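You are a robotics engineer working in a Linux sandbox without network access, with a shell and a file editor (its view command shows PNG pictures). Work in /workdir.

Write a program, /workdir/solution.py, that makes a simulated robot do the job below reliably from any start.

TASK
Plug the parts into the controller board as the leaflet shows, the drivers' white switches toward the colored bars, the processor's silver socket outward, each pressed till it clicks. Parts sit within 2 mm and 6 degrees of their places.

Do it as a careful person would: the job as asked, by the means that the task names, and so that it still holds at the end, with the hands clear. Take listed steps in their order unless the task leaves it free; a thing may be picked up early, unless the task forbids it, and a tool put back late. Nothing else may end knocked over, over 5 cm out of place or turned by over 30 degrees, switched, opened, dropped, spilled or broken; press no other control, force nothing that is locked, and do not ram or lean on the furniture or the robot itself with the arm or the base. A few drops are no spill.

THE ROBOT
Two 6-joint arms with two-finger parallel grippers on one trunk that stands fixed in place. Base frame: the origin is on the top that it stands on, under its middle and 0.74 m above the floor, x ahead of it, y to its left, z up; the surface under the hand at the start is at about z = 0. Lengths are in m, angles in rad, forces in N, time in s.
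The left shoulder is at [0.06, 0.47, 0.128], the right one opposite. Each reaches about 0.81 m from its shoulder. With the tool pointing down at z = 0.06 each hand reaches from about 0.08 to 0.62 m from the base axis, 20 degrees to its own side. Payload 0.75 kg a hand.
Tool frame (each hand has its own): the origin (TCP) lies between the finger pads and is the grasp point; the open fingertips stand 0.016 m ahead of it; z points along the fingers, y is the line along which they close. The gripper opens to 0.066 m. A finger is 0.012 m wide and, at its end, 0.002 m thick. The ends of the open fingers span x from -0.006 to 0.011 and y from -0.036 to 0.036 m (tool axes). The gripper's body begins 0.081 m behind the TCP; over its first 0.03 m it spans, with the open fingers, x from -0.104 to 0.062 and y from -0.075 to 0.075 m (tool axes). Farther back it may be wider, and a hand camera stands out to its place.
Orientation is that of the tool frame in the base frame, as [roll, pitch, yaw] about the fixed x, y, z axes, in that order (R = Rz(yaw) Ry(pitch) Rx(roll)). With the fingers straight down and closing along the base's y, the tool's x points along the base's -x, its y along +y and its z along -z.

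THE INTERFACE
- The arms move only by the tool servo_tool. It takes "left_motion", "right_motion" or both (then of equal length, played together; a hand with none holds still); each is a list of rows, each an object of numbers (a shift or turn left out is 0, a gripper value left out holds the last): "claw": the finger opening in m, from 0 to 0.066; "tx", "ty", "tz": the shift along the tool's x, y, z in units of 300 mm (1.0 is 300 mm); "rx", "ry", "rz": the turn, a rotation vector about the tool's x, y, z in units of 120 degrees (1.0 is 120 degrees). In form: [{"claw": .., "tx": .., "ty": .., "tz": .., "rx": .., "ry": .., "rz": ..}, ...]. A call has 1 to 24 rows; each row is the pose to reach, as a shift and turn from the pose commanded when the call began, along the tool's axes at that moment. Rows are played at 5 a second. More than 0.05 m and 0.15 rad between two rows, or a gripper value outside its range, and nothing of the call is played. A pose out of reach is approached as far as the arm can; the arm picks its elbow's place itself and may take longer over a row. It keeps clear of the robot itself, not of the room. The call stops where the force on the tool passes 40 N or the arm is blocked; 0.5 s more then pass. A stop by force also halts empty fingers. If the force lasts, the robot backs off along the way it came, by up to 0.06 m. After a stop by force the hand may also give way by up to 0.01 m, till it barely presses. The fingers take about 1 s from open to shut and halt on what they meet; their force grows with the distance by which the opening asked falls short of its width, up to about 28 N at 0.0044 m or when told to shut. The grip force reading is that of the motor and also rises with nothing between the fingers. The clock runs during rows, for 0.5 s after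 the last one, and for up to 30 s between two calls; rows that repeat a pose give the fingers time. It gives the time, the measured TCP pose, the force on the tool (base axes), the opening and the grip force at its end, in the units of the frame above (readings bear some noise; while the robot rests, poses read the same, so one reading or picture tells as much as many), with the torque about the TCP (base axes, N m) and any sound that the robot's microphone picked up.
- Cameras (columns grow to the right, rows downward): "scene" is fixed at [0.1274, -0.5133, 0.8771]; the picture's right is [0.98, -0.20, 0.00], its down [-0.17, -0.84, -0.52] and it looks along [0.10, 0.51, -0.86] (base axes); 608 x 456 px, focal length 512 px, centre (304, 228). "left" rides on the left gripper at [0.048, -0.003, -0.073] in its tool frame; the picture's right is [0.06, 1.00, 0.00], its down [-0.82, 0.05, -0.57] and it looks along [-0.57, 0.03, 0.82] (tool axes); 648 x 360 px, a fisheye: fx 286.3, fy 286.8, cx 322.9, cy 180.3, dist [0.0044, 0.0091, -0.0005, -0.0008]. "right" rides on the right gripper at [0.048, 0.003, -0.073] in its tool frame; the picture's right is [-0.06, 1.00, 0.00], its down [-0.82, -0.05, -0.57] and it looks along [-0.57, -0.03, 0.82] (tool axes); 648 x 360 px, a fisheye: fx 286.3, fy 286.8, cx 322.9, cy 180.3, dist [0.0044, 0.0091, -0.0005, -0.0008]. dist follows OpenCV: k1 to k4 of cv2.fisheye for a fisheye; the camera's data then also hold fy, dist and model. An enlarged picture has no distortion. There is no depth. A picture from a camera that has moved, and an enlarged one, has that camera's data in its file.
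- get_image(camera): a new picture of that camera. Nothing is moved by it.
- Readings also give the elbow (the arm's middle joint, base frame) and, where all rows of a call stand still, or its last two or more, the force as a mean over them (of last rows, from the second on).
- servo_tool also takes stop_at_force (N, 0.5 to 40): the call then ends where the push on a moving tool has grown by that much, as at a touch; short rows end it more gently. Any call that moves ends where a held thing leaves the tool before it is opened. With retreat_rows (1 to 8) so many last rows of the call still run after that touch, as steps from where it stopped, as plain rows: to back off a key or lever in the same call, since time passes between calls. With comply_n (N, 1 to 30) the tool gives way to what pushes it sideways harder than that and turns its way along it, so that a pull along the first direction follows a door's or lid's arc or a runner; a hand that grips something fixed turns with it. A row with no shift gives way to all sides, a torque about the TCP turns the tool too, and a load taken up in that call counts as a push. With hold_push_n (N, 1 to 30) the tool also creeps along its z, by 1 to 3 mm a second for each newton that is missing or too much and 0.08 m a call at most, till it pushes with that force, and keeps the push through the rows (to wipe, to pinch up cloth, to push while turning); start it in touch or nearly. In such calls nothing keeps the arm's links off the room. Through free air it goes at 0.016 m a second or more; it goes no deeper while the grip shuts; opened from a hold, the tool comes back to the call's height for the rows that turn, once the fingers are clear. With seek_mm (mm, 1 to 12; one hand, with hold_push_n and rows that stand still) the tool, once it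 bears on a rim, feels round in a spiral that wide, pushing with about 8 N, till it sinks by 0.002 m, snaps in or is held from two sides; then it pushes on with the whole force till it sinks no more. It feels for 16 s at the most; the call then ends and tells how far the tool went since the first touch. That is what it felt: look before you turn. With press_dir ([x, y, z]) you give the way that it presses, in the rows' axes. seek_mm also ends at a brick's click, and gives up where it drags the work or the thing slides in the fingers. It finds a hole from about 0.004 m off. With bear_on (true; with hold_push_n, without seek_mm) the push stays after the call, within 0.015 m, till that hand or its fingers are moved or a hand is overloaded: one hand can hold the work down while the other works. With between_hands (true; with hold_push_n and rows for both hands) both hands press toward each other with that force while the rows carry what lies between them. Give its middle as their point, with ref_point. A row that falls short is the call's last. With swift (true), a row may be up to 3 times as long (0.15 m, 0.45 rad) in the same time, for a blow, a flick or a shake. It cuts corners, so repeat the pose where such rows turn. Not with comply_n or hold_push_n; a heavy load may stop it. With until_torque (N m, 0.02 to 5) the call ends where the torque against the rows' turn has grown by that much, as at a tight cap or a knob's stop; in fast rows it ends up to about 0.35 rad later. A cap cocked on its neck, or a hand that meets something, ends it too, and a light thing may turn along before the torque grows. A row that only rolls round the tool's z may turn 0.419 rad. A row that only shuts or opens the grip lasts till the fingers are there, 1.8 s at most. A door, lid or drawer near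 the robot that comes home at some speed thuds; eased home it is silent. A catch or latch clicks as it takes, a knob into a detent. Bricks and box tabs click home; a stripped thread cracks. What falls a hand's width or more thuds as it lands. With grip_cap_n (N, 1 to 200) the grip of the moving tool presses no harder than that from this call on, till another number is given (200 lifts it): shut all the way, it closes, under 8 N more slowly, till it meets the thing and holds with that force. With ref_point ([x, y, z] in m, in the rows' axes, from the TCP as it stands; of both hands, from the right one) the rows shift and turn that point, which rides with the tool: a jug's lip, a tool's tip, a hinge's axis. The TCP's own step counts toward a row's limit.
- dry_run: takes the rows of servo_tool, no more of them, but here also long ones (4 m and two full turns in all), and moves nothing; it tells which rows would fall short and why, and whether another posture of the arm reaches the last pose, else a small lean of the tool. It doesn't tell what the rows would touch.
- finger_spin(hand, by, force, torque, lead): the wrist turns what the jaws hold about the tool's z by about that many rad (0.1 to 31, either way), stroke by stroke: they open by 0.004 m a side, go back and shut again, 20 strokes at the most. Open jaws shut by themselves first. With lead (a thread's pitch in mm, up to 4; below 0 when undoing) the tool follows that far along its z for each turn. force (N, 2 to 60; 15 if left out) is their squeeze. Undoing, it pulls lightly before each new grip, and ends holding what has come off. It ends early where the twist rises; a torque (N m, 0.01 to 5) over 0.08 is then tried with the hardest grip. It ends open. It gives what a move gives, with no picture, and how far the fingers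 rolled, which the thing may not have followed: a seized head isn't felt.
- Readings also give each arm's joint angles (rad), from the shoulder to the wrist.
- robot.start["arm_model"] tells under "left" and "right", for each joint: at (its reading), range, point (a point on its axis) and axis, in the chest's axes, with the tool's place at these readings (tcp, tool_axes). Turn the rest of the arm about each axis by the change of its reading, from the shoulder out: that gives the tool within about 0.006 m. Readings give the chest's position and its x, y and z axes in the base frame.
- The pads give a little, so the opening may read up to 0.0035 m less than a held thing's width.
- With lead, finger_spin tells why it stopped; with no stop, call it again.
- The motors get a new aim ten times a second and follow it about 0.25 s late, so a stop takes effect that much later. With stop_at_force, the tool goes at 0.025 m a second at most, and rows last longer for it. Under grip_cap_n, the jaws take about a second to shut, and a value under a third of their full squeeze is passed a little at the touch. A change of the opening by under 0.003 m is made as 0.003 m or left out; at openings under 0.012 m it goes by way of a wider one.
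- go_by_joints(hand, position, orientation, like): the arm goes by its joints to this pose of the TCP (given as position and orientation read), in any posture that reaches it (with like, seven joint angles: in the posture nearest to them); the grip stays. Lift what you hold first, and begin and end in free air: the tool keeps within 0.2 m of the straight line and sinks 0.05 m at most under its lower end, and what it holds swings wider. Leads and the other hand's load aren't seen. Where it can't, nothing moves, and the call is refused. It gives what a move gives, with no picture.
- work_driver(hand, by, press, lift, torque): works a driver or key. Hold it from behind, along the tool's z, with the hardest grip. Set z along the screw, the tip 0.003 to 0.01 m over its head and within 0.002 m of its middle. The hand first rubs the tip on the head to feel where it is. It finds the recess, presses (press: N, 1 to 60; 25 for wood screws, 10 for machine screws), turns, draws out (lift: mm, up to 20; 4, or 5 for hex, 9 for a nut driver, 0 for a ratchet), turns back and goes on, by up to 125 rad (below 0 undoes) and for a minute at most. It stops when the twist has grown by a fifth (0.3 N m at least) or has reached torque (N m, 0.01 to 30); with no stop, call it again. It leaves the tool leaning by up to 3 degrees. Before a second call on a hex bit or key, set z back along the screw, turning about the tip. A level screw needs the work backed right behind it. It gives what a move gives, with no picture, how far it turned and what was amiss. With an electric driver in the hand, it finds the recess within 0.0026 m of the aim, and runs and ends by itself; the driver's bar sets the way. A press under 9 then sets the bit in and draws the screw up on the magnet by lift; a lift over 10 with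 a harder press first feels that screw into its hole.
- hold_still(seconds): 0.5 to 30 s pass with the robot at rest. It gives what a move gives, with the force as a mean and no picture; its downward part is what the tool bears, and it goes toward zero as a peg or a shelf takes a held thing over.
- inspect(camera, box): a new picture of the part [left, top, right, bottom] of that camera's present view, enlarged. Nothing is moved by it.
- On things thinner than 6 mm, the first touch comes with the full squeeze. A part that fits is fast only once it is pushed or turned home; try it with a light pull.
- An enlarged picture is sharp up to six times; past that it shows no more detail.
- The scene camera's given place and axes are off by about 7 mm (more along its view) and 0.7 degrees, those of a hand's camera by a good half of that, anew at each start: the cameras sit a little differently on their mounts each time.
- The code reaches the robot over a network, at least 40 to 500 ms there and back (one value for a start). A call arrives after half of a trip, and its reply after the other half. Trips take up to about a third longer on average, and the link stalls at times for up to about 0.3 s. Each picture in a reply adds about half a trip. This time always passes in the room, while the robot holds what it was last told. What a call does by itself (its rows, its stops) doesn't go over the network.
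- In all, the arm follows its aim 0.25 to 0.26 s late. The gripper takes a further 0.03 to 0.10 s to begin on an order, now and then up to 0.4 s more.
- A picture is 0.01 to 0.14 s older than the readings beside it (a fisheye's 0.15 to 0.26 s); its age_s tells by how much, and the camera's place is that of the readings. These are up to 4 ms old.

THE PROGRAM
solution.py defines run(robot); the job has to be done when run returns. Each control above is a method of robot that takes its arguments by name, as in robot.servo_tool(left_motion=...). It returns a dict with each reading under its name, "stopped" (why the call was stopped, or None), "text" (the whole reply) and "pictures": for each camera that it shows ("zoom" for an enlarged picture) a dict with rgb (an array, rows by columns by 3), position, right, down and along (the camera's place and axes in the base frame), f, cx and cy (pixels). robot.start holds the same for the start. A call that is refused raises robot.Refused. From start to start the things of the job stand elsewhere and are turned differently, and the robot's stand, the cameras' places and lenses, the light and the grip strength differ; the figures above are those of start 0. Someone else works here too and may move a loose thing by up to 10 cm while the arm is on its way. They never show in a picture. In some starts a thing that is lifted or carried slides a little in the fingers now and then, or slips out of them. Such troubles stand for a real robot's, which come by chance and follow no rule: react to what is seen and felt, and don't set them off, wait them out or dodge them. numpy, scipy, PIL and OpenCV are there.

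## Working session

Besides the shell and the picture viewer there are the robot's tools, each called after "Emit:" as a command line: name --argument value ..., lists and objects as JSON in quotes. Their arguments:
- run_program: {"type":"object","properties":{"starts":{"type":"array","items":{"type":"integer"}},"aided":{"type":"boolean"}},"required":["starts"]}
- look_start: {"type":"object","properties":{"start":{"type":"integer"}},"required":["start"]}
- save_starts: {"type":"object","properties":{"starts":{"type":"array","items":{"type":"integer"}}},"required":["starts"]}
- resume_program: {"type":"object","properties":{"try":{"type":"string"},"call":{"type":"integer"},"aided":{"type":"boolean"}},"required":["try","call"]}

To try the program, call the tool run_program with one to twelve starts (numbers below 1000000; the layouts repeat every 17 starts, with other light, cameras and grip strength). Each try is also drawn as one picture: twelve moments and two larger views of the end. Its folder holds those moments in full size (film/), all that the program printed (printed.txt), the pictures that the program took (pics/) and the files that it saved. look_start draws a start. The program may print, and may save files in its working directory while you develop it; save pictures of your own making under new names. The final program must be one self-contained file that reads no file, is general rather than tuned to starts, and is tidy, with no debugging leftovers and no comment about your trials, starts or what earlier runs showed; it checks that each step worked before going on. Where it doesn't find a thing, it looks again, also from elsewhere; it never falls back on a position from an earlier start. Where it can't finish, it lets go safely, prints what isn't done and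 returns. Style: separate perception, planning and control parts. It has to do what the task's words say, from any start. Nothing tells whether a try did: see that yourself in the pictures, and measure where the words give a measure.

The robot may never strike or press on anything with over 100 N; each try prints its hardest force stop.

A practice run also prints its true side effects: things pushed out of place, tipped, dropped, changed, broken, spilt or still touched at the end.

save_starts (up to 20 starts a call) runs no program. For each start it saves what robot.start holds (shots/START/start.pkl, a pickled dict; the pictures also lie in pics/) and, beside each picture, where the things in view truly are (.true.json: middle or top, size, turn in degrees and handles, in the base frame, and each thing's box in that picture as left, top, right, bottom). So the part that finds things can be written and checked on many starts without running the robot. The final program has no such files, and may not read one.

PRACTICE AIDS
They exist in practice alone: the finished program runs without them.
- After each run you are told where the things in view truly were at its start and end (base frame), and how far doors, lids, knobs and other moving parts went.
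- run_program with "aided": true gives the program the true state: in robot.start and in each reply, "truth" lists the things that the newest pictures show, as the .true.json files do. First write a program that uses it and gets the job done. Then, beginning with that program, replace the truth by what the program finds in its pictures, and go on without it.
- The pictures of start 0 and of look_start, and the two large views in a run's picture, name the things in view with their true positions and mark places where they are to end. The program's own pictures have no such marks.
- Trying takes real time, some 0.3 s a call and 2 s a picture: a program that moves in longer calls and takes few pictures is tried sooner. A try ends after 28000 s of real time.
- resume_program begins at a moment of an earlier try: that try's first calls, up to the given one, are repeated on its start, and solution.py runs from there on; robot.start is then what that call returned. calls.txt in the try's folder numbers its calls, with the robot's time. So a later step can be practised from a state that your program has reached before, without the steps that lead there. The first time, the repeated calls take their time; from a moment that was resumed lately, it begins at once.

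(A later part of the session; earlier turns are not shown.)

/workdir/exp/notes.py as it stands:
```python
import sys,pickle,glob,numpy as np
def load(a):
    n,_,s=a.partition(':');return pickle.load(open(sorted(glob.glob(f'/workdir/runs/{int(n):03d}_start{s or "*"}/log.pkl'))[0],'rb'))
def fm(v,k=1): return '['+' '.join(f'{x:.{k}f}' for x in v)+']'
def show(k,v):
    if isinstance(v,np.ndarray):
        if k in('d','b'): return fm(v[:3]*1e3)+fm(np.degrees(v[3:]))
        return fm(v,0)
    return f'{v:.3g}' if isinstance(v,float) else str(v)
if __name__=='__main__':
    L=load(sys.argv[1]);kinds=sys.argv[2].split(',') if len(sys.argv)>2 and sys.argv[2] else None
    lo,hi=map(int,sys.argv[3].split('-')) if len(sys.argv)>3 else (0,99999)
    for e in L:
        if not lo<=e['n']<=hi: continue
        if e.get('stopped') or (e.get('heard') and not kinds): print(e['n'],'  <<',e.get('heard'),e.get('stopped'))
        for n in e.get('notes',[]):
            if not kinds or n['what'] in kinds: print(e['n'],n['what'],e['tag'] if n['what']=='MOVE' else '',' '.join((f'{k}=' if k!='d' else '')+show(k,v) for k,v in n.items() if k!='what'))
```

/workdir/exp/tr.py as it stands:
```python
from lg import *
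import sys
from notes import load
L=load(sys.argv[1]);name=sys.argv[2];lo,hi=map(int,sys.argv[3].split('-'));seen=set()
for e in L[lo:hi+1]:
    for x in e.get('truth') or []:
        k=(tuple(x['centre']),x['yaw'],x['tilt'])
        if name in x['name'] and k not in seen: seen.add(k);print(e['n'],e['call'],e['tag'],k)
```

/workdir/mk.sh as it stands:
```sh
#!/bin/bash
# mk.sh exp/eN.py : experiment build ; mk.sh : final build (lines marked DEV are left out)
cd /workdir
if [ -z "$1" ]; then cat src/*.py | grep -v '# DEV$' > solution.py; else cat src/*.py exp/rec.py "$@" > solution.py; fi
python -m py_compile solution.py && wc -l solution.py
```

```bash
cd /workdir && cat exp/main.py && ./mk.sh exp/main.py
```

```text
def run(robot):
    try: Job(robot).do()
    finally: save_log()
2545 solution.py
```

Emit:
run_program --starts '[1004,1007,1010,500,501,502,503,504,505,506,507,508]' --aided true

```text
start 1004: the program ran to its end; ended at 1066 s after 509 calls; force stops 0; side effects: none; picture: runs/034_start1004/film.png
truly, at the start (base frame, m): blue stepper driver middle [0.552, 0.285, 0.014], turned 62.0 degrees; green terminal block middle [0.138, -0.176, 0.011], turned -37.0 degrees; blue stepper driver middle [0.217, 0.282, 0.014], turned 104.0 degrees; green terminal block middle [0.504, -0.119, 0.011], turned -42.0 degrees; blue stepper driver middle [0.412, 0.183, 0.014], turned 7.0 degrees; green terminal block middle [0.245, -0.012, 0.011], turned 111.0 degrees; gold stepper driver middle [0.36, 0.201, 0.011], turned 76.0 degrees; green terminal block middle [0.272, -0.295, 0.011], turned -102.0 degrees; gold stepper driver middle [0.255, 0.139, 0.011], turned 83.0 degrees; green terminal block middle [0.344, -0.334, 0.011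], turned -117.0 degrees; gold stepper driver middle [0.125, 0.07, 0.011], turned 153.0 degrees; green terminal block middle [0.357, -0.239, 0.011], turned -170.0 degrees; red processor module middle [0.263, 0.049, 0.012], turned 13.0 degrees; black relay middle [0.258, -0.201, 0.018], turned 66.0 degrees; red fuse middle [0.566, -0.293, 0.002], turned 31.0 degrees; yellow fuse middle [0.117, -0.107, 0.002], turned -142.0 degrees
truly, at the end (base frame, m): blue stepper driver middle [0.393, -0.019, 0.029], turned -90.0 degrees; green terminal block middle [0.443, -0.061, 0.025], turned 90.0 degrees; blue stepper driver middle [0.393, 0.023, 0.028], turned -90.0 degrees; green terminal block middle [0.443, 0.023, 0.025], turned 90.0 degrees; blue stepper driver middle [0.393, 0.065, 0.029], turned -90.0 degrees; green terminal block middle [0.443, 0.065, 0.025], turned -90.0 degrees; gold stepper driver middle [0.393, -0.145, 0.026], turned -90.0 degrees; green terminal block middle [0.443, -0.019, 0.025], turned 90.0 degrees; gold stepper driver middle [0.393, -0.061, 0.026], turned -90.0 degrees; green terminal block middle [0.443, -0.103, 0.025], turned 90.0 degrees; gold stepper driver middle [0.393, -0.103, 0.026], turned -90.0 degrees; green terminal block middle [0.443, -0.145, 0.025], turned 90.0 degrees; red processor module middle [0.337, 0.04, 0.027], turned -90.0 degrees; black relay middle [0.337, -0.14, 0.032], turned 90.0 degrees; red fuse middle [0.337, -0.04, 0.024], turned 89.0 degrees; yellow fuse middle [0.337, -0.084, 0.024], turned 90.0 degrees
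All parts are plugged in and have clicked.

start 1007: the program ran to its end; ended at 1046 s after 464 calls; force stops 0; side effects: none; picture: runs/034_start1007/film.png
truly, at the start (base frame, m): blue stepper driver middle [0.271, 0.252, 0.014], turned -106.0 degrees; green terminal block middle [0.434, -0.153, 0.011], turned -67.0 degrees; blue stepper driver middle [0.425, 0.279, 0.014], turned 131.0 degrees; green terminal block middle [0.188, -0.255, 0.011], turned -114.0 degrees; blue stepper driver middle [0.095, 0.18, 0.014], turned 47.0 degrees; green terminal block middle [0.089, -0.093, 0.011], turned -136.0 degrees; gold stepper driver middle [0.101, 0.1, 0.011], turned 120.0 degrees; green terminal block middle [0.083, -0.313, 0.011], turned 23.0 degrees; gold stepper driver middle [0.162, 0.126, 0.011], turned -110.0 degrees; green terminal block middle [0.253, -0.29, 0.011], turned 136.0 degrees; gold stepper driver middle [0.309, 0.378, 0.011], turned 178.0 degrees; green terminal block middle [0.344, -0.288, 0.011], turned -167.0 degrees; red processor module middle [0.343, 0.231, 0.012], turned -70.0 degrees; black relay middle [0.419, -0.087, 0.018], turned 6.0 degrees; red fuse middle [0.422, 0.043, 0.002], turned -124.0 degrees; yellow fuse middle [0.157, -0.133, 0.002], turned 63.0 degrees
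truly, at the end (base frame, m): blue stepper driver middle [0.293, 0.073, 0.029], turned -90.0 degrees; green terminal block middle [0.343, 0.073, 0.025], turned 90.0 degrees; blue stepper driver middle [0.293, 0.115, 0.028], turned -90.0 degrees; green terminal block middle [0.343, 0.031, 0.025], turned 90.0 degrees; blue stepper driver middle [0.293, 0.031, 0.029], turned -90.0 degrees; green terminal block middle [0.343, -0.095, 0.025], turned -90.0 degrees; gold stepper driver middle [0.293, -0.011, 0.026], turned -90.0 degrees; green terminal block middle [0.343, 0.115, 0.025], turned -90.0 degrees; gold stepper driver middle [0.293, -0.053, 0.026], turned -90.0 degrees; green terminal block middle [0.343, -0.011, 0.025], turned -90.0 degrees; gold stepper driver middle [0.293, -0.095, 0.026], turned -90.0 degrees; green terminal block middle [0.343, -0.053, 0.025], turned -90.0 degrees; red processor module middle [0.237, 0.09, 0.027], turned -90.0 degrees; black relay middle [0.237, -0.09, 0.032], turned -90.0 degrees; red fuse middle [0.237, 0.01, 0.024], turned -91.0 degrees; yellow fuse middle [0.237, -0.034, 0.024], turned -90.0 degrees
All parts are plugged in and have clicked.

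start 1010: the program ran to its end; ended at 1175 s after 513 calls; force stops 0; side effects: none; picture: runs/034_start1010/film.png
truly, at the start (base frame, m): blue stepper driver middle [0.409, 0.263, 0.014], turned 15.0 degrees; green terminal block middle [0.124, -0.081, 0.011], turned 51.0 degrees; blue stepper driver middle [0.176, 0.105, 0.014], turned 110.0 degrees; green terminal block middle [0.236, -0.134, 0.011], turned -108.0 degrees; blue stepper driver middle [0.102, 0.211, 0.014], turned -20.0 degrees; green terminal block middle [0.358, -0.171, 0.011], turned 71.0 degrees; gold stepper driver middle [0.484, 0.349, 0.011], turned -82.0 degrees; green terminal block middle [0.481, -0.02, 0.011], turned 84.0 degrees; gold stepper driver middle [0.397, 0.362, 0.011], turned -151.0 degrees; green terminal block middle [0.171, -0.127, 0.011], turned 149.0 degrees; gold stepper driver middle [0.18, 0.232, 0.011], turned -10.0 degrees; green terminal block middle [0.482, -0.144, 0.011], turned 16.0 degrees; red processor module middle [0.289, 0.296, 0.012], turned 87.0 degrees; black relay middle [0.308, -0.193, 0.018], turned 8.0 degrees; red fuse middle [0.486, 0.102, 0.002], turned -97.0 degrees; yellow fuse middle [0.444, 0.075, 0.002], turned -1.0 degrees
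truly, at the end (base frame, m): blue stepper driver middle [0.343, 0.123, 0.029], turned -90.0 degrees; green terminal block middle [0.393, 0.165, 0.025], turned -90.0 degrees; blue stepper driver middle [0.343, 0.165, 0.028], turned -90.0 degrees; green terminal block middle [0.393, -0.003, 0.025], turned 90.0 degrees; blue stepper driver middle [0.343, 0.081, 0.028], turned -90.0 degrees; green terminal block middle [0.393, -0.045, 0.025], turned -90.0 degrees; gold stepper driver middle [0.343, -0.045, 0.026], turned -90.0 degrees; green terminal block middle [0.393, 0.123, 0.025], turned -90.0 degrees; gold stepper driver middle [0.343, 0.039, 0.026], turned -90.0 degrees; green terminal block middle [0.393, 0.039, 0.025], turned -90.0 degrees; gold stepper driver middle [0.343, -0.003, 0.026], turned -90.0 degrees; green terminal block middle [0.393, 0.081, 0.025], turned 90.0 degrees; red processor module middle [0.287, 0.14, 0.027], turned -90.0 degrees; black relay middle [0.287, -0.04, 0.032], turned 90.0 degrees; red fuse middle [0.287, 0.06, 0.024], turned 90.0 degrees; yellow fuse middle [0.287, 0.016, 0.024], turned 90.0 degrees
All parts are plugged in and have clicked.

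start 500: the program ran to its end; ended at 1091 s after 507 calls; force stops 0; side effects: none; picture: runs/034_start500/film.png
truly, at the start (base frame, m): blue stepper driver middle [0.409, 0.263, 0.014], turned 15.0 degrees; green terminal block middle [0.124, -0.081, 0.011], turned 51.0 degrees; blue stepper driver middle [0.176, 0.105, 0.014], turned 110.0 degrees; green terminal block middle [0.236, -0.134, 0.011], turned -108.0 degrees; blue stepper driver middle [0.102, 0.211, 0.014], turned -20.0 degrees; green terminal block middle [0.358, -0.171, 0.011], turned 71.0 degrees; gold stepper driver middle [0.484, 0.349, 0.011], turned -82.0 degrees; green terminal block middle [0.481, -0.02, 0.011], turned 84.0 degrees; gold stepper driver middle [0.397, 0.362, 0.011], turned -151.0 degrees; green terminal block middle [0.171, -0.127, 0.011], turned 149.0 degrees; gold stepper driver middle [0.18, 0.232, 0.011], turned -10.0 degrees; green terminal block middle [0.482, -0.144, 0.011], turned 16.0 degrees; red processor module middle [0.289, 0.296, 0.012], turned 87.0 degrees; black relay middle [0.308, -0.193, 0.018], turned 8.0 degrees; yellow fuse middle [0.444, 0.075, 0.002], turned -1.0 degrees; fuse stand middle [0.195, 0.0, 0.006], turned -90.0 degrees
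truly, at the end (base frame, m): blue stepper driver middle [0.343, 0.123, 0.029], turned -90.0 degrees; green terminal block middle [0.393, 0.165, 0.025], turned -90.0 degrees; blue stepper driver middle [0.343, 0.165, 0.028], turned -90.0 degrees; green terminal block middle [0.393, -0.003, 0.025], turned 90.0 degrees; blue stepper driver middle [0.343, 0.081, 0.028], turned -90.0 degrees; green terminal block middle [0.393, -0.045, 0.025], turned -90.0 degrees; gold stepper driver middle [0.343, -0.045, 0.026], turned -90.0 degrees; green terminal block middle [0.393, 0.123, 0.025], turned -90.0 degrees; gold stepper driver middle [0.343, 0.039, 0.026], turned -90.0 degrees; green terminal block middle [0.393, 0.039, 0.025], turned -89.0 degrees; gold stepper driver middle [0.343, -0.003, 0.026], turned -90.0 degrees; green terminal block middle [0.393, 0.081, 0.025], turned 90.0 degrees; red processor module middle [0.287, 0.14, 0.027], turned -90.0 degrees; black relay middle [0.287, -0.04, 0.032], turned 90.0 degrees; red fuse middle [0.287, 0.06, 0.024], turned 90.0 degrees; yellow fuse middle [0.287, 0.016, 0.024], turned 90.0 degrees
All parts are plugged in and have clicked.

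start 501: the program ran to its end; ended at 1137 s after 517 calls; force stops 0; side effects: none; picture: runs/034_start501/film.png
truly, at the start (base frame, m): blue stepper driver middle [0.529, 0.115, 0.014], turned -171.0 degrees; green terminal block middle [0.374, -0.352, 0.011], turned 37.0 degrees; blue stepper driver middle [0.29, 0.271, 0.014], turned -139.0 degrees; green terminal block middle [0.635, -0.284, 0.011], turned -11.0 degrees; blue stepper driver middle [0.195, 0.357, 0.014], turned 159.0 degrees; green terminal block middle [0.25, -0.257, 0.011], turned -171.0 degrees; gold stepper driver middle [0.482, 0.288, 0.011], turned -2.0 degrees; green terminal block middle [0.34, -0.214, 0.011], turned -87.0 degrees; gold stepper driver middle [0.267, 0.191, 0.011], turned -35.0 degrees; green terminal block middle [0.266, 0.1, 0.011], turned -130.0 degrees; gold stepper driver middle [0.326, 0.207, 0.011], turned -114.0 degrees; green terminal block middle [0.491, -0.182, 0.011], turned -106.0 degrees; red processor module middle [0.394, 0.316, 0.012], turned -54.0 degrees; black relay middle [0.47, -0.253, 0.018], turned -65.0 degrees; red fuse middle [0.429, -0.181, 0.002], turned 137.0 degrees; yellow fuse middle [0.248, -0.146, 0.002], turned 120.0 degrees
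truly, at the end (base frame, m): blue stepper driver middle [0.393, 0.031, 0.029], turned -90.0 degrees; green terminal block middle [0.443, -0.053, 0.025], turned -90.0 degrees; blue stepper driver middle [0.393, 0.115, 0.028], turned -90.0 degrees; green terminal block middle [0.443, 0.073, 0.025], turned 90.0 degrees; blue stepper driver middle [0.393, 0.073, 0.028], turned -90.0 degrees; green terminal block middle [0.443, -0.011, 0.025], turned 91.0 degrees; gold stepper driver middle [0.393, -0.011, 0.026], turned -90.0 degrees; green terminal block middle [0.443, -0.095, 0.025], turned 90.0 degrees; gold stepper driver middle [0.393, -0.053, 0.026], turned -90.0 degrees; green terminal block middle [0.443, 0.115, 0.025], turned 90.0 degrees; gold stepper driver middle [0.393, -0.095, 0.026], turned -90.0 degrees; green terminal block middle [0.443, 0.031, 0.025], turned -90.0 degrees; red processor module middle [0.337, 0.09, 0.027], turned -90.0 degrees; black relay middle [0.337, -0.09, 0.032], turned 90.0 degrees; red fuse middle [0.337, 0.01, 0.025], turned 90.0 degrees; yellow fuse middle [0.337, -0.034, 0.024], turned 90.0 degrees
All parts are plugged in and have clicked.

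start 502: the program ran to its end; ended at 1179 s after 499 calls; force stops 0; side effects: none; picture: runs/034_start502/film.png
truly, at the start (base frame, m): blue stepper driver middle [0.492, 0.285, 0.014], turned 63.0 degrees; green terminal block middle [0.476, -0.196, 0.011], turned 66.0 degrees; blue stepper driver middle [0.529, 0.226, 0.014], turned -157.0 degrees; green terminal block middle [0.326, -0.175, 0.011], turned 35.0 degrees; blue stepper driver middle [0.393, 0.307, 0.014], turned -117.0 degrees; green terminal block middle [0.271, 0.127, 0.011], turned 177.0 degrees; gold stepper driver middle [0.178, 0.243, 0.011], turned -36.0 degrees; green terminal block middle [0.119, -0.011, 0.011], turned -67.0 degrees; gold stepper driver middle [0.244, 0.084, 0.011], turned -111.0 degrees; green terminal block middle [0.553, -0.214, 0.011], turned -32.0 degrees; gold stepper driver middle [0.565, 0.328, 0.011], turned -6.0 degrees; green terminal block middle [0.36, -0.214, 0.011], turned 102.0 degrees; red processor module middle [0.276, 0.251, 0.012], turned 71.0 degrees; black relay middle [0.327, -0.128, 0.018], turned -10.0 degrees; red fuse middle [0.128, -0.097, 0.002], turned -38.0 degrees; yellow fuse middle [0.124, 0.058, 0.002], turned 114.0 degrees
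truly, at the end (base frame, m): blue stepper driver middle [0.393, 0.123, 0.028], turned -90.0 degrees; green terminal block middle [0.443, 0.039, 0.025], turned 90.0 degrees; blue stepper driver middle [0.393, 0.081, 0.028], turned -90.0 degrees; green terminal block middle [0.443, -0.045, 0.025], turned -90.0 degrees; blue stepper driver middle [0.393, 0.165, 0.028], turned -90.0 degrees; green terminal block middle [0.443, 0.165, 0.025], turned -90.0 degrees; gold stepper driver middle [0.393, -0.003, 0.026], turned -90.0 degrees; green terminal block middle [0.443, 0.123, 0.025], turned 90.0 degrees; gold stepper driver middle [0.393, 0.039, 0.026], turned -90.0 degrees; green terminal block middle [0.443, 0.081, 0.025], turned -90.0 degrees; gold stepper driver middle [0.393, -0.045, 0.026], turned -90.0 degrees; green terminal block middle [0.443, -0.003, 0.025], turned -90.0 degrees; red processor module middle [0.337, 0.14, 0.027], turned -90.0 degrees; black relay middle [0.337, -0.04, 0.032], turned 90.0 degrees; red fuse middle [0.337, 0.06, 0.024], turned 90.0 degrees; yellow fuse middle [0.337, 0.017, 0.024], turned 90.0 degrees
All parts are plugged in and have clicked.

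start 503: the program ran to its end; ended at 1078 s after 458 calls; force stops 0; side effects: none; picture: runs/034_start503/film.png
truly, at the start (base frame, m): blue stepper driver middle [0.113, 0.088, 0.014], turned -17.0 degrees; green terminal block middle [0.189, 0.197, 0.011], turned -138.0 degrees; blue stepper driver middle [0.608, 0.318, 0.014], turned 110.0 degrees; green terminal block middle [0.196, 0.034, 0.011], turned -129.0 degrees; blue stepper driver middle [0.289, 0.256, 0.014], turned 24.0 degrees; green terminal block middle [0.188, -0.075, 0.011], turned -12.0 degrees; gold stepper driver middle [0.193, 0.109, 0.011], turned 157.0 degrees; green terminal block middle [0.252, 0.094, 0.011], turned -155.0 degrees; gold stepper driver middle [0.32, 0.313, 0.011], turned -93.0 degrees; green terminal block middle [0.235, -0.28, 0.011], turned -88.0 degrees; gold stepper driver middle [0.453, 0.249, 0.011], turned 178.0 degrees; green terminal block middle [0.356, -0.195, 0.011], turned 19.0 degrees; red processor module middle [0.113, 0.212, 0.012], turned 159.0 degrees; black relay middle [0.458, -0.144, 0.018], turned -15.0 degrees; red fuse middle [0.484, -0.293, 0.002], turned 81.0 degrees; yellow fuse middle [0.239, 0.152, 0.002], turned 169.0 degrees
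truly, at the end (base frame, m): blue stepper driver middle [0.393, 0.123, 0.029], turned -90.0 degrees; green terminal block middle [0.443, 0.081, 0.025], turned 90.0 degrees; blue stepper driver middle [0.393, 0.081, 0.028], turned -90.0 degrees; green terminal block middle [0.443, 0.165, 0.025], turned -90.0 degrees; blue stepper driver middle [0.393, 0.165, 0.029], turned -90.0 degrees; green terminal block middle [0.443, -0.045, 0.025], turned -90.0 degrees; gold stepper driver middle [0.393, -0.003, 0.026], turned -90.0 degrees; green terminal block middle [0.443, 0.123, 0.025], turned -90.0 degrees; gold stepper driver middle [0.393, -0.045, 0.026], turned -90.0 degrees; green terminal block middle [0.443, 0.039, 0.025], turned 90.0 degrees; gold stepper driver middle [0.393, 0.039, 0.026], turned -90.0 degrees; green terminal block middle [0.443, -0.003, 0.025], turned -90.0 degrees; red processor module middle [0.337, 0.14, 0.027], turned -90.0 degrees; black relay middle [0.337, -0.04, 0.032], turned -90.0 degrees; red fuse middle [0.337, 0.059, 0.025], turned 90.0 degrees; yellow fuse middle [0.337, 0.016, 0.024], turned 90.0 degrees
All parts are plugged in and have clicked.

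start 504: the program ran to its end; ended at 1045 s after 499 calls; force stops 0; side effects: none; picture: runs/034_start504/film.png
truly, at the start (base frame, m): blue stepper driver middle [0.357, 0.334, 0.014], turned -102.0 degrees; green terminal block middle [0.143, 0.166, 0.011], turned -131.0 degrees; blue stepper driver middle [0.518, 0.343, 0.014], turned 66.0 degrees; green terminal block middle [0.184, -0.13, 0.011], turned -157.0 degrees; blue stepper driver middle [0.455, 0.196, 0.014], turned -73.0 degrees; green terminal block middle [0.268, -0.191, 0.011], turned -133.0 degrees; gold stepper driver middle [0.481, 0.123, 0.011], turned -138.0 degrees; green terminal block middle [0.415, -0.187, 0.011], turned -2.0 degrees; gold stepper driver middle [0.095, 0.133, 0.011], turned 116.0 degrees; green terminal block middle [0.467, -0.154, 0.011], turned -172.0 degrees; gold stepper driver middle [0.166, 0.31, 0.011], turned -66.0 degrees; green terminal block middle [0.212, -0.278, 0.011], turned -1.0 degrees; red processor module middle [0.291, 0.287, 0.012], turned 69.0 degrees; black relay middle [0.192, 0.078, 0.018], turned -142.0 degrees; red fuse middle [0.431, 0.123, 0.005], turned 17.0 degrees; yellow fuse middle [0.095, -0.043, 0.002], turned 79.0 degrees
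truly, at the end (base frame, m): blue stepper driver middle [0.343, 0.031, 0.028], turned -90.0 degrees; green terminal block middle [0.393, 0.115, 0.025], turned -90.0 degrees; blue stepper driver middle [0.343, 0.115, 0.028], turned -90.0 degrees; green terminal block middle [0.393, -0.053, 0.025], turned 90.0 degrees; blue stepper driver middle [0.343, 0.073, 0.029], turned -90.0 degrees; green terminal block middle [0.393, -0.011, 0.025], turned 90.0 degrees; gold stepper driver middle [0.343, -0.095, 0.026], turned -90.0 degrees; green terminal block middle [0.393, -0.095, 0.025], turned -90.0 degrees; gold stepper driver middle [0.343, -0.011, 0.026], turned -90.0 degrees; green terminal block middle [0.393, 0.073, 0.025], turned -90.0 degrees; gold stepper driver middle [0.343, -0.053, 0.026], turned -90.0 degrees; green terminal block middle [0.393, 0.031, 0.025], turned -90.0 degrees; red processor module middle [0.287, 0.09, 0.027], turned -90.0 degrees; black relay middle [0.287, -0.09, 0.032], turned 90.0 degrees; red fuse middle [0.287, 0.01, 0.024], turned 90.0 degrees; yellow fuse middle [0.287, -0.034, 0.024], turned 90.0 degrees
All parts are plugged in and have clicked.

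start 505: the program ran to its end; ended at 1136 s after 530 calls; force stops 0; side effects: none; picture: runs/034_start505/film.png
truly, at the start (base frame, m): blue stepper driver middle [0.188, 0.077, 0.014], turned -160.0 degrees; green terminal block middle [0.591, -0.18, 0.011], turned -34.0 degrees; blue stepper driver middle [0.393, 0.333, 0.014], turned -130.0 degrees; green terminal block middle [0.274, -0.263, 0.011], turned -180.0 degrees; blue stepper driver middle [0.476, 0.287, 0.014], turned 87.0 degrees; green terminal block middle [0.506, -0.143, 0.011], turned -173.0 degrees; gold stepper driver middle [0.132, 0.082, 0.011], turned 164.0 degrees; green terminal block middle [0.328, -0.119, 0.011], turned 176.0 degrees; gold stepper driver middle [0.432, 0.44, 0.011], turned -169.0 degrees; green terminal block middle [0.439, -0.19, 0.011], turned -4.0 degrees; gold stepper driver middle [0.382, 0.389, 0.011], turned 103.0 degrees; green terminal block middle [0.311, -0.179, 0.011], turned 58.0 degrees; red processor module middle [0.528, 0.203, 0.012], turned -100.0 degrees; black relay middle [0.397, -0.143, 0.018], turned -140.0 degrees; red fuse middle [0.149, -0.173, 0.002], turned -70.0 degrees; yellow fuse middle [0.275, 0.275, 0.002], turned 0.0 degrees
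truly, at the end (base frame, m): blue stepper driver middle [0.393, 0.165, 0.029], turned -90.0 degrees; green terminal block middle [0.443, 0.081, 0.025], turned -90.0 degrees; blue stepper driver middle [0.393, 0.081, 0.028], turned -90.0 degrees; green terminal block middle [0.443, 0.039, 0.025], turned 90.0 degrees; blue stepper driver middle [0.393, 0.123, 0.028], turned -90.0 degrees; green terminal block middle [0.443, 0.123, 0.025], turned 90.0 degrees; gold stepper driver middle [0.393, 0.039, 0.026], turned -90.0 degrees; green terminal block middle [0.443, -0.045, 0.025], turned 90.0 degrees; gold stepper driver middle [0.393, -0.003, 0.026], turned -90.0 degrees; green terminal block middle [0.443, 0.165, 0.025], turned 90.0 degrees; gold stepper driver middle [0.393, -0.045, 0.026], turned -90.0 degrees; green terminal block middle [0.443, -0.003, 0.025], turned -90.0 degrees; red processor module middle [0.337, 0.14, 0.027], turned -90.0 degrees; black relay middle [0.337, -0.04, 0.032], turned 90.0 degrees; red fuse middle [0.337, 0.059, 0.024], turned 90.0 degrees; yellow fuse middle [0.337, 0.016, 0.024], turned 90.0 degrees
All parts are plugged in and have clicked.

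start 506: the program ran to its end; ended at 1156 s after 573 calls; force stops 0; side effects: none; picture: runs/034_start506/film.png
truly, at the start (base frame, m): blue stepper driver middle [0.258, 0.329, 0.014], turned 55.0 degrees; green terminal block middle [0.523, 0.065, 0.011], turned 140.0 degrees; blue stepper driver middle [0.236, 0.153, 0.014], turned -81.0 degrees; green terminal block middle [0.475, -0.269, 0.011], turned -3.0 degrees; blue stepper driver middle [0.358, 0.287, 0.014], turned -102.0 degrees; green terminal block middle [0.163, 0.005, 0.011], turned 35.0 degrees; gold stepper driver middle [0.057, 0.153, 0.011], turned -78.0 degrees; green terminal block middle [0.511, -0.013, 0.011], turned -43.0 degrees; gold stepper driver middle [0.104, 0.043, 0.011], turned 132.0 degrees; green terminal block middle [0.537, -0.193, 0.011], turned 62.0 degrees; gold stepper driver middle [0.458, 0.313, 0.011], turned -155.0 degrees; green terminal block middle [0.486, -0.122, 0.011], turned -1.0 degrees; red processor module middle [0.157, 0.102, 0.012], turned 175.0 degrees; black relay middle [0.266, -0.216, 0.018], turned 63.0 degrees; red fuse middle [0.298, 0.113, 0.005], turned 93.0 degrees; yellow fuse middle [0.476, 0.101, 0.006], turned 119.0 degrees
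truly, at the end (base frame, m): blue stepper driver middle [0.393, 0.081, 0.028], turned -90.0 degrees; green terminal block middle [0.443, 0.123, 0.025], turned 90.0 degrees; blue stepper driver middle [0.393, 0.165, 0.028], turned -90.0 degrees; green terminal block middle [0.443, -0.045, 0.025], turned -90.0 degrees; blue stepper driver middle [0.393, 0.123, 0.028], turned -90.0 degrees; green terminal block middle [0.443, 0.165, 0.025], turned 90.0 degrees; gold stepper driver middle [0.393, -0.003, 0.026], turned -90.0 degrees; green terminal block middle [0.443, 0.081, 0.025], turned 90.0 degrees; gold stepper driver middle [0.393, -0.045, 0.026], turned -90.0 degrees; green terminal block middle [0.443, -0.003, 0.025], turned 90.0 degrees; gold stepper driver middle [0.393, 0.039, 0.026], turned -90.0 degrees; green terminal block middle [0.443, 0.039, 0.025], turned 90.0 degrees; red processor module middle [0.337, 0.14, 0.027], turned -90.0 degrees; black relay middle [0.337, -0.04, 0.032], turned -90.0 degrees; red fuse middle [0.337, 0.061, 0.024], turned -90.0 degrees; yellow fuse middle [0.337, 0.016, 0.024], turned 89.0 degrees
Trying again: the red fuse slipped out of the fingers.
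All parts are plugged in and have clicked.

start 507: the program ran to its end; ended at 1154 s after 509 calls; force stops 0; side effects: none; picture: runs/034_start507/film.png
truly, at the start (base frame, m): blue stepper driver middle [0.471, 0.045, 0.014], turned -107.0 degrees; green terminal block middle [0.373, -0.321, 0.011], turned -33.0 degrees; blue stepper driver middle [0.493, 0.313, 0.014], turned 130.0 degrees; green terminal block middle [0.327, -0.17, 0.011], turned -108.0 degrees; blue stepper driver middle [0.324, 0.289, 0.014], turned -57.0 degrees; green terminal block middle [0.506, -0.218, 0.011], turned -54.0 degrees; gold stepper driver middle [0.22, 0.174, 0.011], turned 6.0 degrees; green terminal block middle [0.128, 0.059, 0.011], turned 161.0 degrees; gold stepper driver middle [0.086, 0.194, 0.011], turned -75.0 degrees; green terminal block middle [0.463, -0.184, 0.011], turned -23.0 degrees; gold stepper driver middle [0.309, 0.37, 0.011], turned -163.0 degrees; green terminal block middle [0.406, -0.236, 0.011], turned 0.0 degrees; red processor module middle [0.405, 0.31, 0.012], turned -49.0 degrees; black relay middle [0.084, 0.072, 0.018], turned 0.0 degrees; red fuse middle [0.263, -0.094, 0.004], turned 80.0 degrees; yellow fuse middle [0.354, -0.234, 0.002], turned -147.0 degrees
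truly, at the end (base frame, m): blue stepper driver middle [0.343, 0.081, 0.028], turned -90.0 degrees; green terminal block middle [0.393, 0.039, 0.025], turned -90.0 degrees; blue stepper driver middle [0.343, 0.165, 0.028], turned -90.0 degrees; green terminal block middle [0.393, -0.003, 0.025], turned 90.0 degrees; blue stepper driver middle [0.343, 0.123, 0.029], turned -90.0 degrees; green terminal block middle [0.393, 0.123, 0.025], turned -90.0 degrees; gold stepper driver middle [0.343, 0.039, 0.026], turned -90.0 degrees; green terminal block middle [0.393, 0.165, 0.025], turned -90.0 degrees; gold stepper driver middle [0.343, -0.003, 0.026], turned -90.0 degrees; green terminal block middle [0.393, 0.081, 0.025], turned 90.0 degrees; gold stepper driver middle [0.343, -0.045, 0.026], turned -90.0 degrees; green terminal block middle [0.393, -0.045, 0.025], turned -90.0 degrees; red processor module middle [0.287, 0.14, 0.027], turned -90.0 degrees; black relay middle [0.287, -0.04, 0.032], turned -90.0 degrees; red fuse middle [0.287, 0.059, 0.024], turned 90.0 degrees; yellow fuse middle [0.287, 0.016, 0.024], turned 90.0 degrees
All parts are plugged in and have clicked.

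start 508: the program ran to its end; ended at 998 s after 479 calls; force stops 0; side effects: none; picture: runs/034_start508/film.png
truly, at the start (base frame, m): blue stepper driver middle [0.467, 0.036, 0.014], turned 47.0 degrees; green terminal block middle [0.235, -0.028, 0.011], turned -85.0 degrees; blue stepper driver middle [0.398, 0.335, 0.014], turned -15.0 degrees; green terminal block middle [0.447, -0.011, 0.011], turned -89.0 degrees; blue stepper driver middle [0.398, 0.481, 0.014], turned 159.0 degrees; green terminal block middle [0.38, -0.132, 0.011], turned -93.0 degrees; gold stepper driver middle [0.472, 0.11, 0.011], turned -143.0 degrees; green terminal block middle [0.529, -0.251, 0.011], turned -176.0 degrees; gold stepper driver middle [0.415, 0.275, 0.011], turned 150.0 degrees; green terminal block middle [0.131, -0.056, 0.011], turned -171.0 degrees; gold stepper driver middle [0.192, 0.374, 0.011], turned -158.0 degrees; green terminal block middle [0.213, -0.186, 0.011], turned 19.0 degrees; red processor module middle [0.108, 0.057, 0.012], turned 150.0 degrees; black relay middle [0.362, -0.263, 0.018], turned 35.0 degrees; red fuse middle [0.305, 0.218, 0.003], turned -125.0 degrees; yellow fuse middle [0.182, 0.142, 0.002], turned -10.0 degrees
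truly, at the end (base frame, m): blue stepper driver middle [0.343, 0.081, 0.028], turned -90.0 degrees; green terminal block middle [0.393, 0.165, 0.025], turned 90.0 degrees; blue stepper driver middle [0.343, 0.165, 0.029], turned -90.0 degrees; green terminal block middle [0.393, 0.123, 0.025], turned -90.0 degrees; blue stepper driver middle [0.343, 0.123, 0.028], turned -90.0 degrees; green terminal block middle [0.393, -0.003, 0.025], turned 90.0 degrees; gold stepper driver middle [0.343, -0.003, 0.026], turned -90.0 degrees; green terminal block middle [0.393, 0.081, 0.025], turned -90.0 degrees; gold stepper driver middle [0.343, 0.039, 0.026], turned -90.0 degrees; green terminal block middle [0.393, -0.045, 0.025], turned 90.0 degrees; gold stepper driver middle [0.343, -0.045, 0.026], turned -90.0 degrees; green terminal block middle [0.393, 0.039, 0.025], turned -90.0 degrees; red processor module middle [0.287, 0.14, 0.027], turned -90.0 degrees; black relay middle [0.287, -0.04, 0.032], turned 90.0 degrees; red fuse middle [0.287, 0.06, 0.024], turned 90.0 degrees; yellow fuse middle [0.287, 0.017, 0.024], turned 90.0 degrees
All parts are plugged in and have clicked.
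```

```bash
cd /workdir/exp && for r in 030 032 034; do python w3.py $r 2>&1 | grep -E "^0|STOP" | grep -B1 STOP | grep -v '^--' | cut -c1-90; done; python notes.py 034:506 MOVE,MISHAP,atgrip,held,look,dab,touch,push,drag 400-560 | grep -B12 -A3 "slipped" | cut -c1-150
```

```text
030:417 moves 21 table 1 press 5 maxF 31
      570 STOP stopped in row 4 (left hand): the force 
030:443 moves 21 table 3 press 1 maxF 20
      505 STOP stopped in row 7 (right hand): the held 
030:446 moves 19 table 1 press 5 maxF 31
      353 STOP stopped in row 8 (left hand): the force 
032:458 moves 21 table 2 press 1 maxF 22
      402 STOP stopped in row 9 (right hand): the held 
032:462 moves 22 table 3 press 1 maxF 21
      462 STOP stopped in row 11 (right hand): the held
      497 STOP stopped in row 10 (left hand): the held 
034:506 moves 22 table 4 press 1 maxF 19
      442 STOP stopped in row 3 (left hand): the held t
430 held  sup=0.634 [-0.2 0.1 2.0][0.6 1.4 0.0]
430 look  [-5.9 -7.2 -16.9][0.0 2.3 0.6]
432 held  sup=0.604 [-0.4 0.0 -0.4][-0.0 -1.6 0.3]
432 look  [-7.5 -7.4 9.5][-0.8 1.0 0.8]
436 held  sup=0.673 [-1.9 -0.5 3.7][0.1 1.5 0.1]
436 look  [-0.9 -0.6 -0.2][1.5 0.8 -0.1]
437 dab  [0.6 1.9 -2.7][2.0 0.7 0.0] f=[-0 2 2]
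438 dab  [1.4 0.2 -3.0][1.6 0.4 0.2] f=[-1 1 2]
439 dab  [-0.4 -0.6 -5.8][1.3 1.0 0.0] f=[-4 7 1]
440 dab  [2.6 0.9 -2.8][1.9 0.1 -0.2] f=[0 -0 3]
441 dab  [-0.5 -0.1 -4.4][1.5 0.9 -0.0] f=[-2 5 2]
442   << None stopped in row 3 (left hand): the held thing left the tool; the commanded pose is now the measured one
442 MISHAP  text=the red fuse slipped out of the fingers
447 MOVE 10 A kind=red fuse side=left at=[363 49 14] w=12.5 tilt=1.67
458 atgrip  [-0.2 -0.6 -0.4][0.1 0.2 0.0] bias=[-0 -1 2 -1 -1 -1] w=11.5
460 held  sup=0.72 [0.7 0.0 1.1][-1.9 -4.4 2.4]
```

```bash
cd /workdir/exp && python notes.py 034:506 MOVE,MISHAP,pick,atgrip,held,look,hover,dab,touch,push,drag,setdown 385-443 | cut -c1-130 | tail -42; python tr.py 034:506 "red fuse" 405-443 | cut -c1-100
```

```text
405 held  sup=0.71 [2.1 -0.0 0.6][0.3 7.8 0.2]
405 look  [-2.1 3.5 15.4][7.8 -0.0 0.2]
406 hover  [0.6 -0.6 7.3][-0.2 -0.1 0.0]
407 hover  [-0.9 -0.2 5.4][0.0 -0.2 0.0]
408 hover  [0.5 0.3 3.0][0.0 0.0 0.0]
409 held  sup=0.676 [-0.1 -0.1 -0.6][0.3 0.5 0.1]
409 look  [0.4 0.2 3.0][0.7 0.4 0.1]
410 dab  [0.6 0.1 -3.1][0.6 0.7 -0.1] f=[-1 3 2]
411 dab  [-0.6 0.4 -3.4][0.5 1.0 -0.1] f=[-1 3 2]
412 dab  [-1.1 0.3 -3.3][0.3 0.9 0.1] f=[-2 4 2]
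413 dab  [-0.2 1.4 -2.8][0.7 0.7 -0.0] f=[0 -1 3]
414 dab  [-0.0 0.4 -1.7][0.4 0.4 0.2] f=[0 -1 3]
415 push  n=8 [-1.0 0.9 -5.7][-0.1 0.3 0.2] f=[2 -5 8] click=False
416 push  n=14 [-0.7 0.7 -5.8][-0.6 -0.5 0.2] f=[1 -3 17] click=False
417 push  n=20 [-1.4 -7.9 -15.9][-1.9 -0.3 0.3] f=[-1 -3 16] click=False
419 held  sup=0.653 [1.0 0.3 2.3][-0.2 5.4 1.6]
419 look  [-1.1 -5.9 -16.9][3.5 0.7 -1.1]
421 held  sup=0.659 [5.4 0.0 2.4][-0.7 17.7 0.8]
421 look  [-2.1 -0.2 11.6][21.7 -1.2 0.5]
423 hover  [-1.5 0.3 7.0][0.4 0.3 0.4]
424 hover  [-0.7 0.4 5.5][-0.1 0.1 -0.1]
425 hover  [-0.8 1.3 4.5][0.2 -0.0 -0.1]
426 held  sup=0.657 [-0.3 0.3 2.7][0.1 2.4 0.1]
426 look  [-0.6 2.0 1.6][2.4 0.2 -0.1]
427 dab  [0.2 -0.2 -2.8][1.8 0.1 0.1] f=[-1 2 2]
428 push  n=8 [-6.1 -7.7 -14.9][-1.4 1.6 0.5] f=[-5 6 1] click=False
430 held  sup=0.634 [-0.2 0.1 2.0][0.6 1.4 0.0]
430 look  [-5.9 -7.2 -16.9][0.0 2.3 0.6]
432 held  sup=0.604 [-0.4 0.0 -0.4][-0.0 -1.6 0.3]
432 look  [-7.5 -7.4 9.5][-0.8 1.0 0.8]
433 hover  [0.8 0.1 8.3][-0.1 0.2 -0.2]
434 hover  [0.9 0.6 4.8][0.1 -0.1 -0.2]
435 hover  [-0.5 0.4 4.2][-0.0 0.3 -0.0]
436 held  sup=0.673 [-1.9 -0.5 3.7][0.1 1.5 0.1]
436 look  [-0.9 -0.6 -0.2][1.5 0.8 -0.1]
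437 dab  [0.6 1.9 -2.7][2.0 0.7 0.0] f=[-0 2 2]
438 dab  [1.4 0.2 -3.0][1.6 0.4 0.2] f=[-1 1 2]
439 dab  [-0.4 -0.6 -5.8][1.3 1.0 0.0] f=[-4 7 1]
440 dab  [2.6 0.9 -2.8][1.9 0.1 -0.2] f=[0 -0 3]
441 dab  [-0.5 -0.1 -4.4][1.5 0.9 -0.0] f=[-2 5 2]
442   << None stopped in row 3 (left hand): the held thing left the tool; the commanded pose is now the measured one
442 MISHAP  text=the red fuse slipped out of the fingers
405 inspect 10 A ((0.341, 0.062, 0.046), -89.0, 18)
406 servo_tool 10 A ((0.338, 0.06, 0.038), -90.0, 10)
407 servo_tool 10 A ((0.339, 0.061, 0.036), -90.0, 11)
408 servo_tool 10 A ((0.339, 0.06, 0.034), -90.0, 11)
410 servo_tool 10 A ((0.339, 0.059, 0.028), -90.0, 10)
411 servo_tool 10 A ((0.339, 0.06, 0.027), -90.0, 10)
412 servo_tool 10 A ((0.339, 0.061, 0.027), -90.0, 10)
413 servo_tool 10 A ((0.34, 0.06, 0.028), -90.0, 11)
414 servo_tool 10 A ((0.34, 0.06, 0.029), -90.0, 10)
415 servo_tool 10 A ((0.34, 0.061, 0.025), -90.0, 10)
416 servo_tool 10 A ((0.34, 0.061, 0.025), -90.0, 9)
417 servo_tool 10 A ((0.336, 0.062, 0.025), -90.0, 68)
418 servo_tool 10 A ((0.336, 0.062, 0.025), -91.0, 68)
420 servo_tool 10 A ((0.336, 0.064, 0.052), -89.0, 68)
422 servo_tool 10 A ((0.343, 0.063, 0.046), -90.0, 47)
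423 servo_tool 10 A ((0.344, 0.063, 0.046), -90.0, 47)
424 servo_tool 10 A ((0.344, 0.062, 0.044), -90.0, 46)
425 servo_tool 10 A ((0.345, 0.062, 0.043), -90.0, 46)
427 servo_tool 10 A ((0.343, 0.061, 0.039), -90.0, 46)
428 servo_tool 10 A ((0.336, 0.067, 0.027), -90.0, 43)
429 servo_tool 10 A ((0.337, 0.067, 0.027), -90.0, 43)
431 servo_tool 10 A ((0.336, 0.069, 0.053), -90.0, 43)
433 servo_tool 10 A ((0.344, 0.061, 0.051), -91.0, 44)
434 servo_tool 10 A ((0.344, 0.061, 0.048), -91.0, 44)
435 servo_tool 10 A ((0.344, 0.063, 0.047), -91.0, 44)
437 servo_tool 10 A ((0.346, 0.061, 0.045), -91.0, 45)
438 servo_tool 10 A ((0.345, 0.06, 0.045), -90.0, 44)
439 servo_tool 10 A ((0.344, 0.062, 0.042), -91.0, 44)
440 servo_tool 10 A ((0.346, 0.059, 0.045), -91.0, 44)
441 servo_tool 10 A ((0.345, 0.062, 0.043), -91.0, 44)
442 servo_tool 10 A ((0.364, 0.053, 0.015), 168.0, 87)
```

```bash
cd /workdir/exp && python notes.py 034:506 MOVE,MISHAP,pick,atgrip,held,drag,setdown 360-405 | cut -c1-130 | grep -v " drag" | tail -9; cat v9.py; rm -f ../tmp/a.png; python v9.py 034:506 405,409,426
```

```text
364 atgrip  [0.3 0.5 -0.6][0.2 0.1 -0.2] bias=[-0 2 4 -0 -3 -5] w=14.8
367 held  sup=0.762 [0.5 0.1 0.1][-0.2 0.3 0.1]
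371 held  sup=0.751 [0.1 -0.2 -0.1][1.0 0.0 -0.1]
378 held  sup=0.769 [-2.0 0.1 -2.6][0.2 -6.5 0.1]
394 MOVE the processor's socket kind=red fuse side=left at=[297 110 5] w=18 tilt=50
396 pick  kind=red fuse sup=0.848 [0.8 -0.3 -0.5][-0.1 0.4 -0.3]
402 atgrip  [0.7 -0.2 -0.1][-0.3 -0.1 -0.1] bias=[1 0 4 8 -3 -7] w=18
405 held  sup=0.71 [2.1 -0.0 0.6][0.3 7.8 0.2]
from lib import *
from notes import load
import sys
L=load(sys.argv[1]);ns=[int(a) for a in sys.argv[2].split(',')]
ims=[]
for n in ns:
    while not L[n]['pics']: n+=1
    im=cv2.resize(pic(L[n])['rgb'],(432,432),interpolation=cv2.INTER_AREA).copy();cv2.putText(im,str(n),(5,20),0,0.7,(255,255,0),2);ims.append(im)
show(ims,min(3,len(ims)))
```

View /workdir/tmp/a.png

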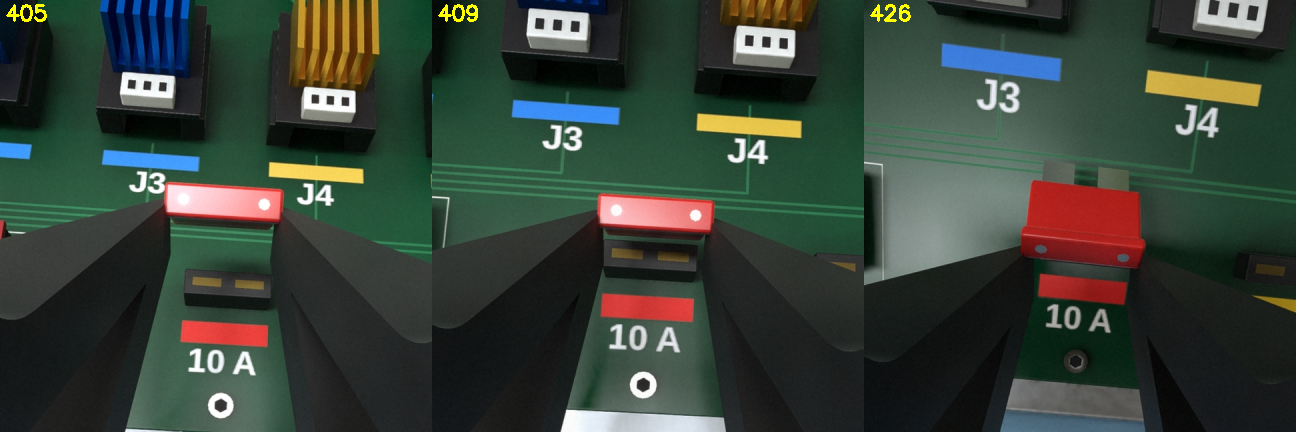

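```bash
cd /workdir/exp; cat lib.py rec.py; grep -l "see_load\|held" *.py | tr '\n' ' '; cat tr.py; ls -t *.py | head -12 | tr '\n' ' '
```

```text
import glob as _g
def note(**k): pass
TAG=[None]
exec(''.join(open(f).read() for f in sorted(_g.glob('/workdir/src/*.py'))))
from lg import *
np.set_printoptions(precision=4,suppress=True,linewidth=200)
def overlay(picture,shape,placed,occluders=(),up=1,im=None,backdrop=None):
    e=Edges(picture,shape,placed,3,occluders,backdrop)
    if im is None: im=cv2.resize(picture.rgb,None,fx=up,fy=up,interpolation=cv2.INTER_CUBIC)
    s=np.max(e.strength*np.exp(-0.5*(e.offsets/1.2)**2),axis=1) if len(e.pixels) else []
    for u,k in zip(e.pixels,s): cv2.circle(im,tuple(int(v) for v in np.round(((u+0.5)*up-0.5)*16)),14,(255,255,0) if k>0.3 else (255,0,255),-1,cv2.LINE_AA,4)
    return im
def rpose(e,h): return pose(e[h+'_position'],Rotation.from_euler('xyz',e[h+'_orientation']).as_matrix())
def with_readings(L):
    last=None
    for e in L:
        if 'left_position' in e: last=e
        e['R']=last
    return L
def fm(v,k=1): return '['+' '.join(f'{x:.{k}f}' for x in v)+']'
def st(s): return fm(s[:3]*1e3)+fm(np.degrees(s[3:]))
KIND={k.name:k for k in KINDS};SLOT={s.name:s for st_ in LEAFLET_STEPS for s in st_}
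def restore(L,n):
    """the view and the scene at a logged picture"""
    s=L[n]['state'];chains={side:Chain(L[0]['arm_model'][side],np.array(L[0]['chest position'])) for side in SIDES}
    c=Calibration(chains,s['mounts']);c.offsets=dict(s['offsets']);c.mounts=dict(s['mounts']);c.board=s['board'];c.covariance=s['covariance']
    sc=Scene(c);sc.loose=[Part(KIND[k],p) for k,p in s['loose']];sc.lost=[Part(KIND[k],p) for k,p in s['lost']];sc.placed={SLOT[k]:p for k,p in s['placed'].items()}
    return View(c,s['side'],s['angles'],s['opening'],Picture(pic(L[n])),s['gain']),sc
def restore_ground(L,sc,upto):
    """rebuilds the ground of a restored scene from the logged survey pictures"""
    for e in L[:upto]:
        if 'state' in e and e['kw']['box']==[162,0,486,180]:
            v,s=restore(L,e['n']);sc.ground.add(v,(s if s.loose else sc).solids(board=BOARD_OUTLINE))
def begun(L):
    """a Job after replaying the logged survey through the present code"""
    class Robot:
        Refused=KeyboardInterrupt
        def reply(s,e):
            r={k:v for k,v in e.items() if k not in('pics','call','kw','n','tag','notes','state','load')}
            r['pictures']={k:pic(e,k) for k in e['pics']};return r
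        def __init__(s): s.n=0;s.start=s.reply(L[0])
        def __getattr__(s,name):
            def f(**kw):
                s.n+=1;assert L[s.n]['call']==name,(s.n,name,L[s.n]['call']);return s.reply(L[s.n])
            return f
    job=Job(Robot());job.begin();return job

# ---- development recorder (not part of the final program) ----
import pickle, time
np.set_printoptions(precision=4,suppress=True,linewidth=200)
LOG=[];TAG=[None]
def _rec(name,kw,r):
    e={k:v for k,v in r.items() if k!='pictures'}
    e['pics']={k:{a:(b if a!='rgb' else cv2.imencode('.png',b)[1]) for a,b in p.items()} for k,p in r.get('pictures',{}).items()}
    e.update(call=name,kw=kw,n=len(LOG),tag=TAG[0]);LOG.append(e)
_call=Link.call
def _logged(self,name,**kw):
    if not LOG: _rec('start',{},self.robot.start)
    r=_call(self,name,**kw);_rec(name,kw,r);return r
Link.call=_logged
def note(**kw): LOG[-1].setdefault('notes',[]).append(kw)
def save_log(): pickle.dump(LOG,open('log.pkl','wb'))
import copy
STATE={}
_init=Eyes.__init__
def _eyes_init(self,link): _init(self,link);STATE['eyes']=self
Eyes.__init__=_eyes_init
_zoom=Eyes._zoom
def _zoom_logged(self,side,corners):
    v=_zoom(self,side,corners);c,s=self.calibration,self.scene
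    LOG[-1]['state']=dict(side=side,angles=v.angles,opening=self.link.readings[side+'_width'],gain=v.gain,offsets=dict(c.offsets),mounts=dict(c.mounts),board=c.board,covariance=c.covariance,
        loose=[(p.kind.name,p.pose) for p in s.loose],placed={k.name:p for k,p in s.placed.items()},lost=[(p.kind.name,p.pose) for p in s.lost])
    return v
Eyes._zoom=_zoom_logged
_see_load=Eyes.see_load
def _see_load_logged(self,side,load):
    before=(load.kind.name,load.pose,load.grip.tool,load.grip.width,load.support)
    try: return _see_load(self,side,load)
    finally: LOG[-1]['load']=before
Eyes.see_load=_see_load_logged
drop.py e6.py hf.py hf3.py ins.py lab.py pp.py rec.py w3.py y1.py y2.py y5.py from lg import *
import sys
from notes import load
L=load(sys.argv[1]);name=sys.argv[2];lo,hi=map(int,sys.argv[3].split('-'));seen=set()
for e in L[lo:hi+1]:
    for x in e.get('truth') or []:
        k=(tuple(x['centre']),x['yaw'],x['tilt'])
        if name in x['name'] and k not in seen: seen.add(k);print(e['n'],e['call'],e['tag'],k)
y9.py y8.py y7.py y6.py y5.py y4.py y3.py y2.py y1.py x10.py tow.py x9.py 
```

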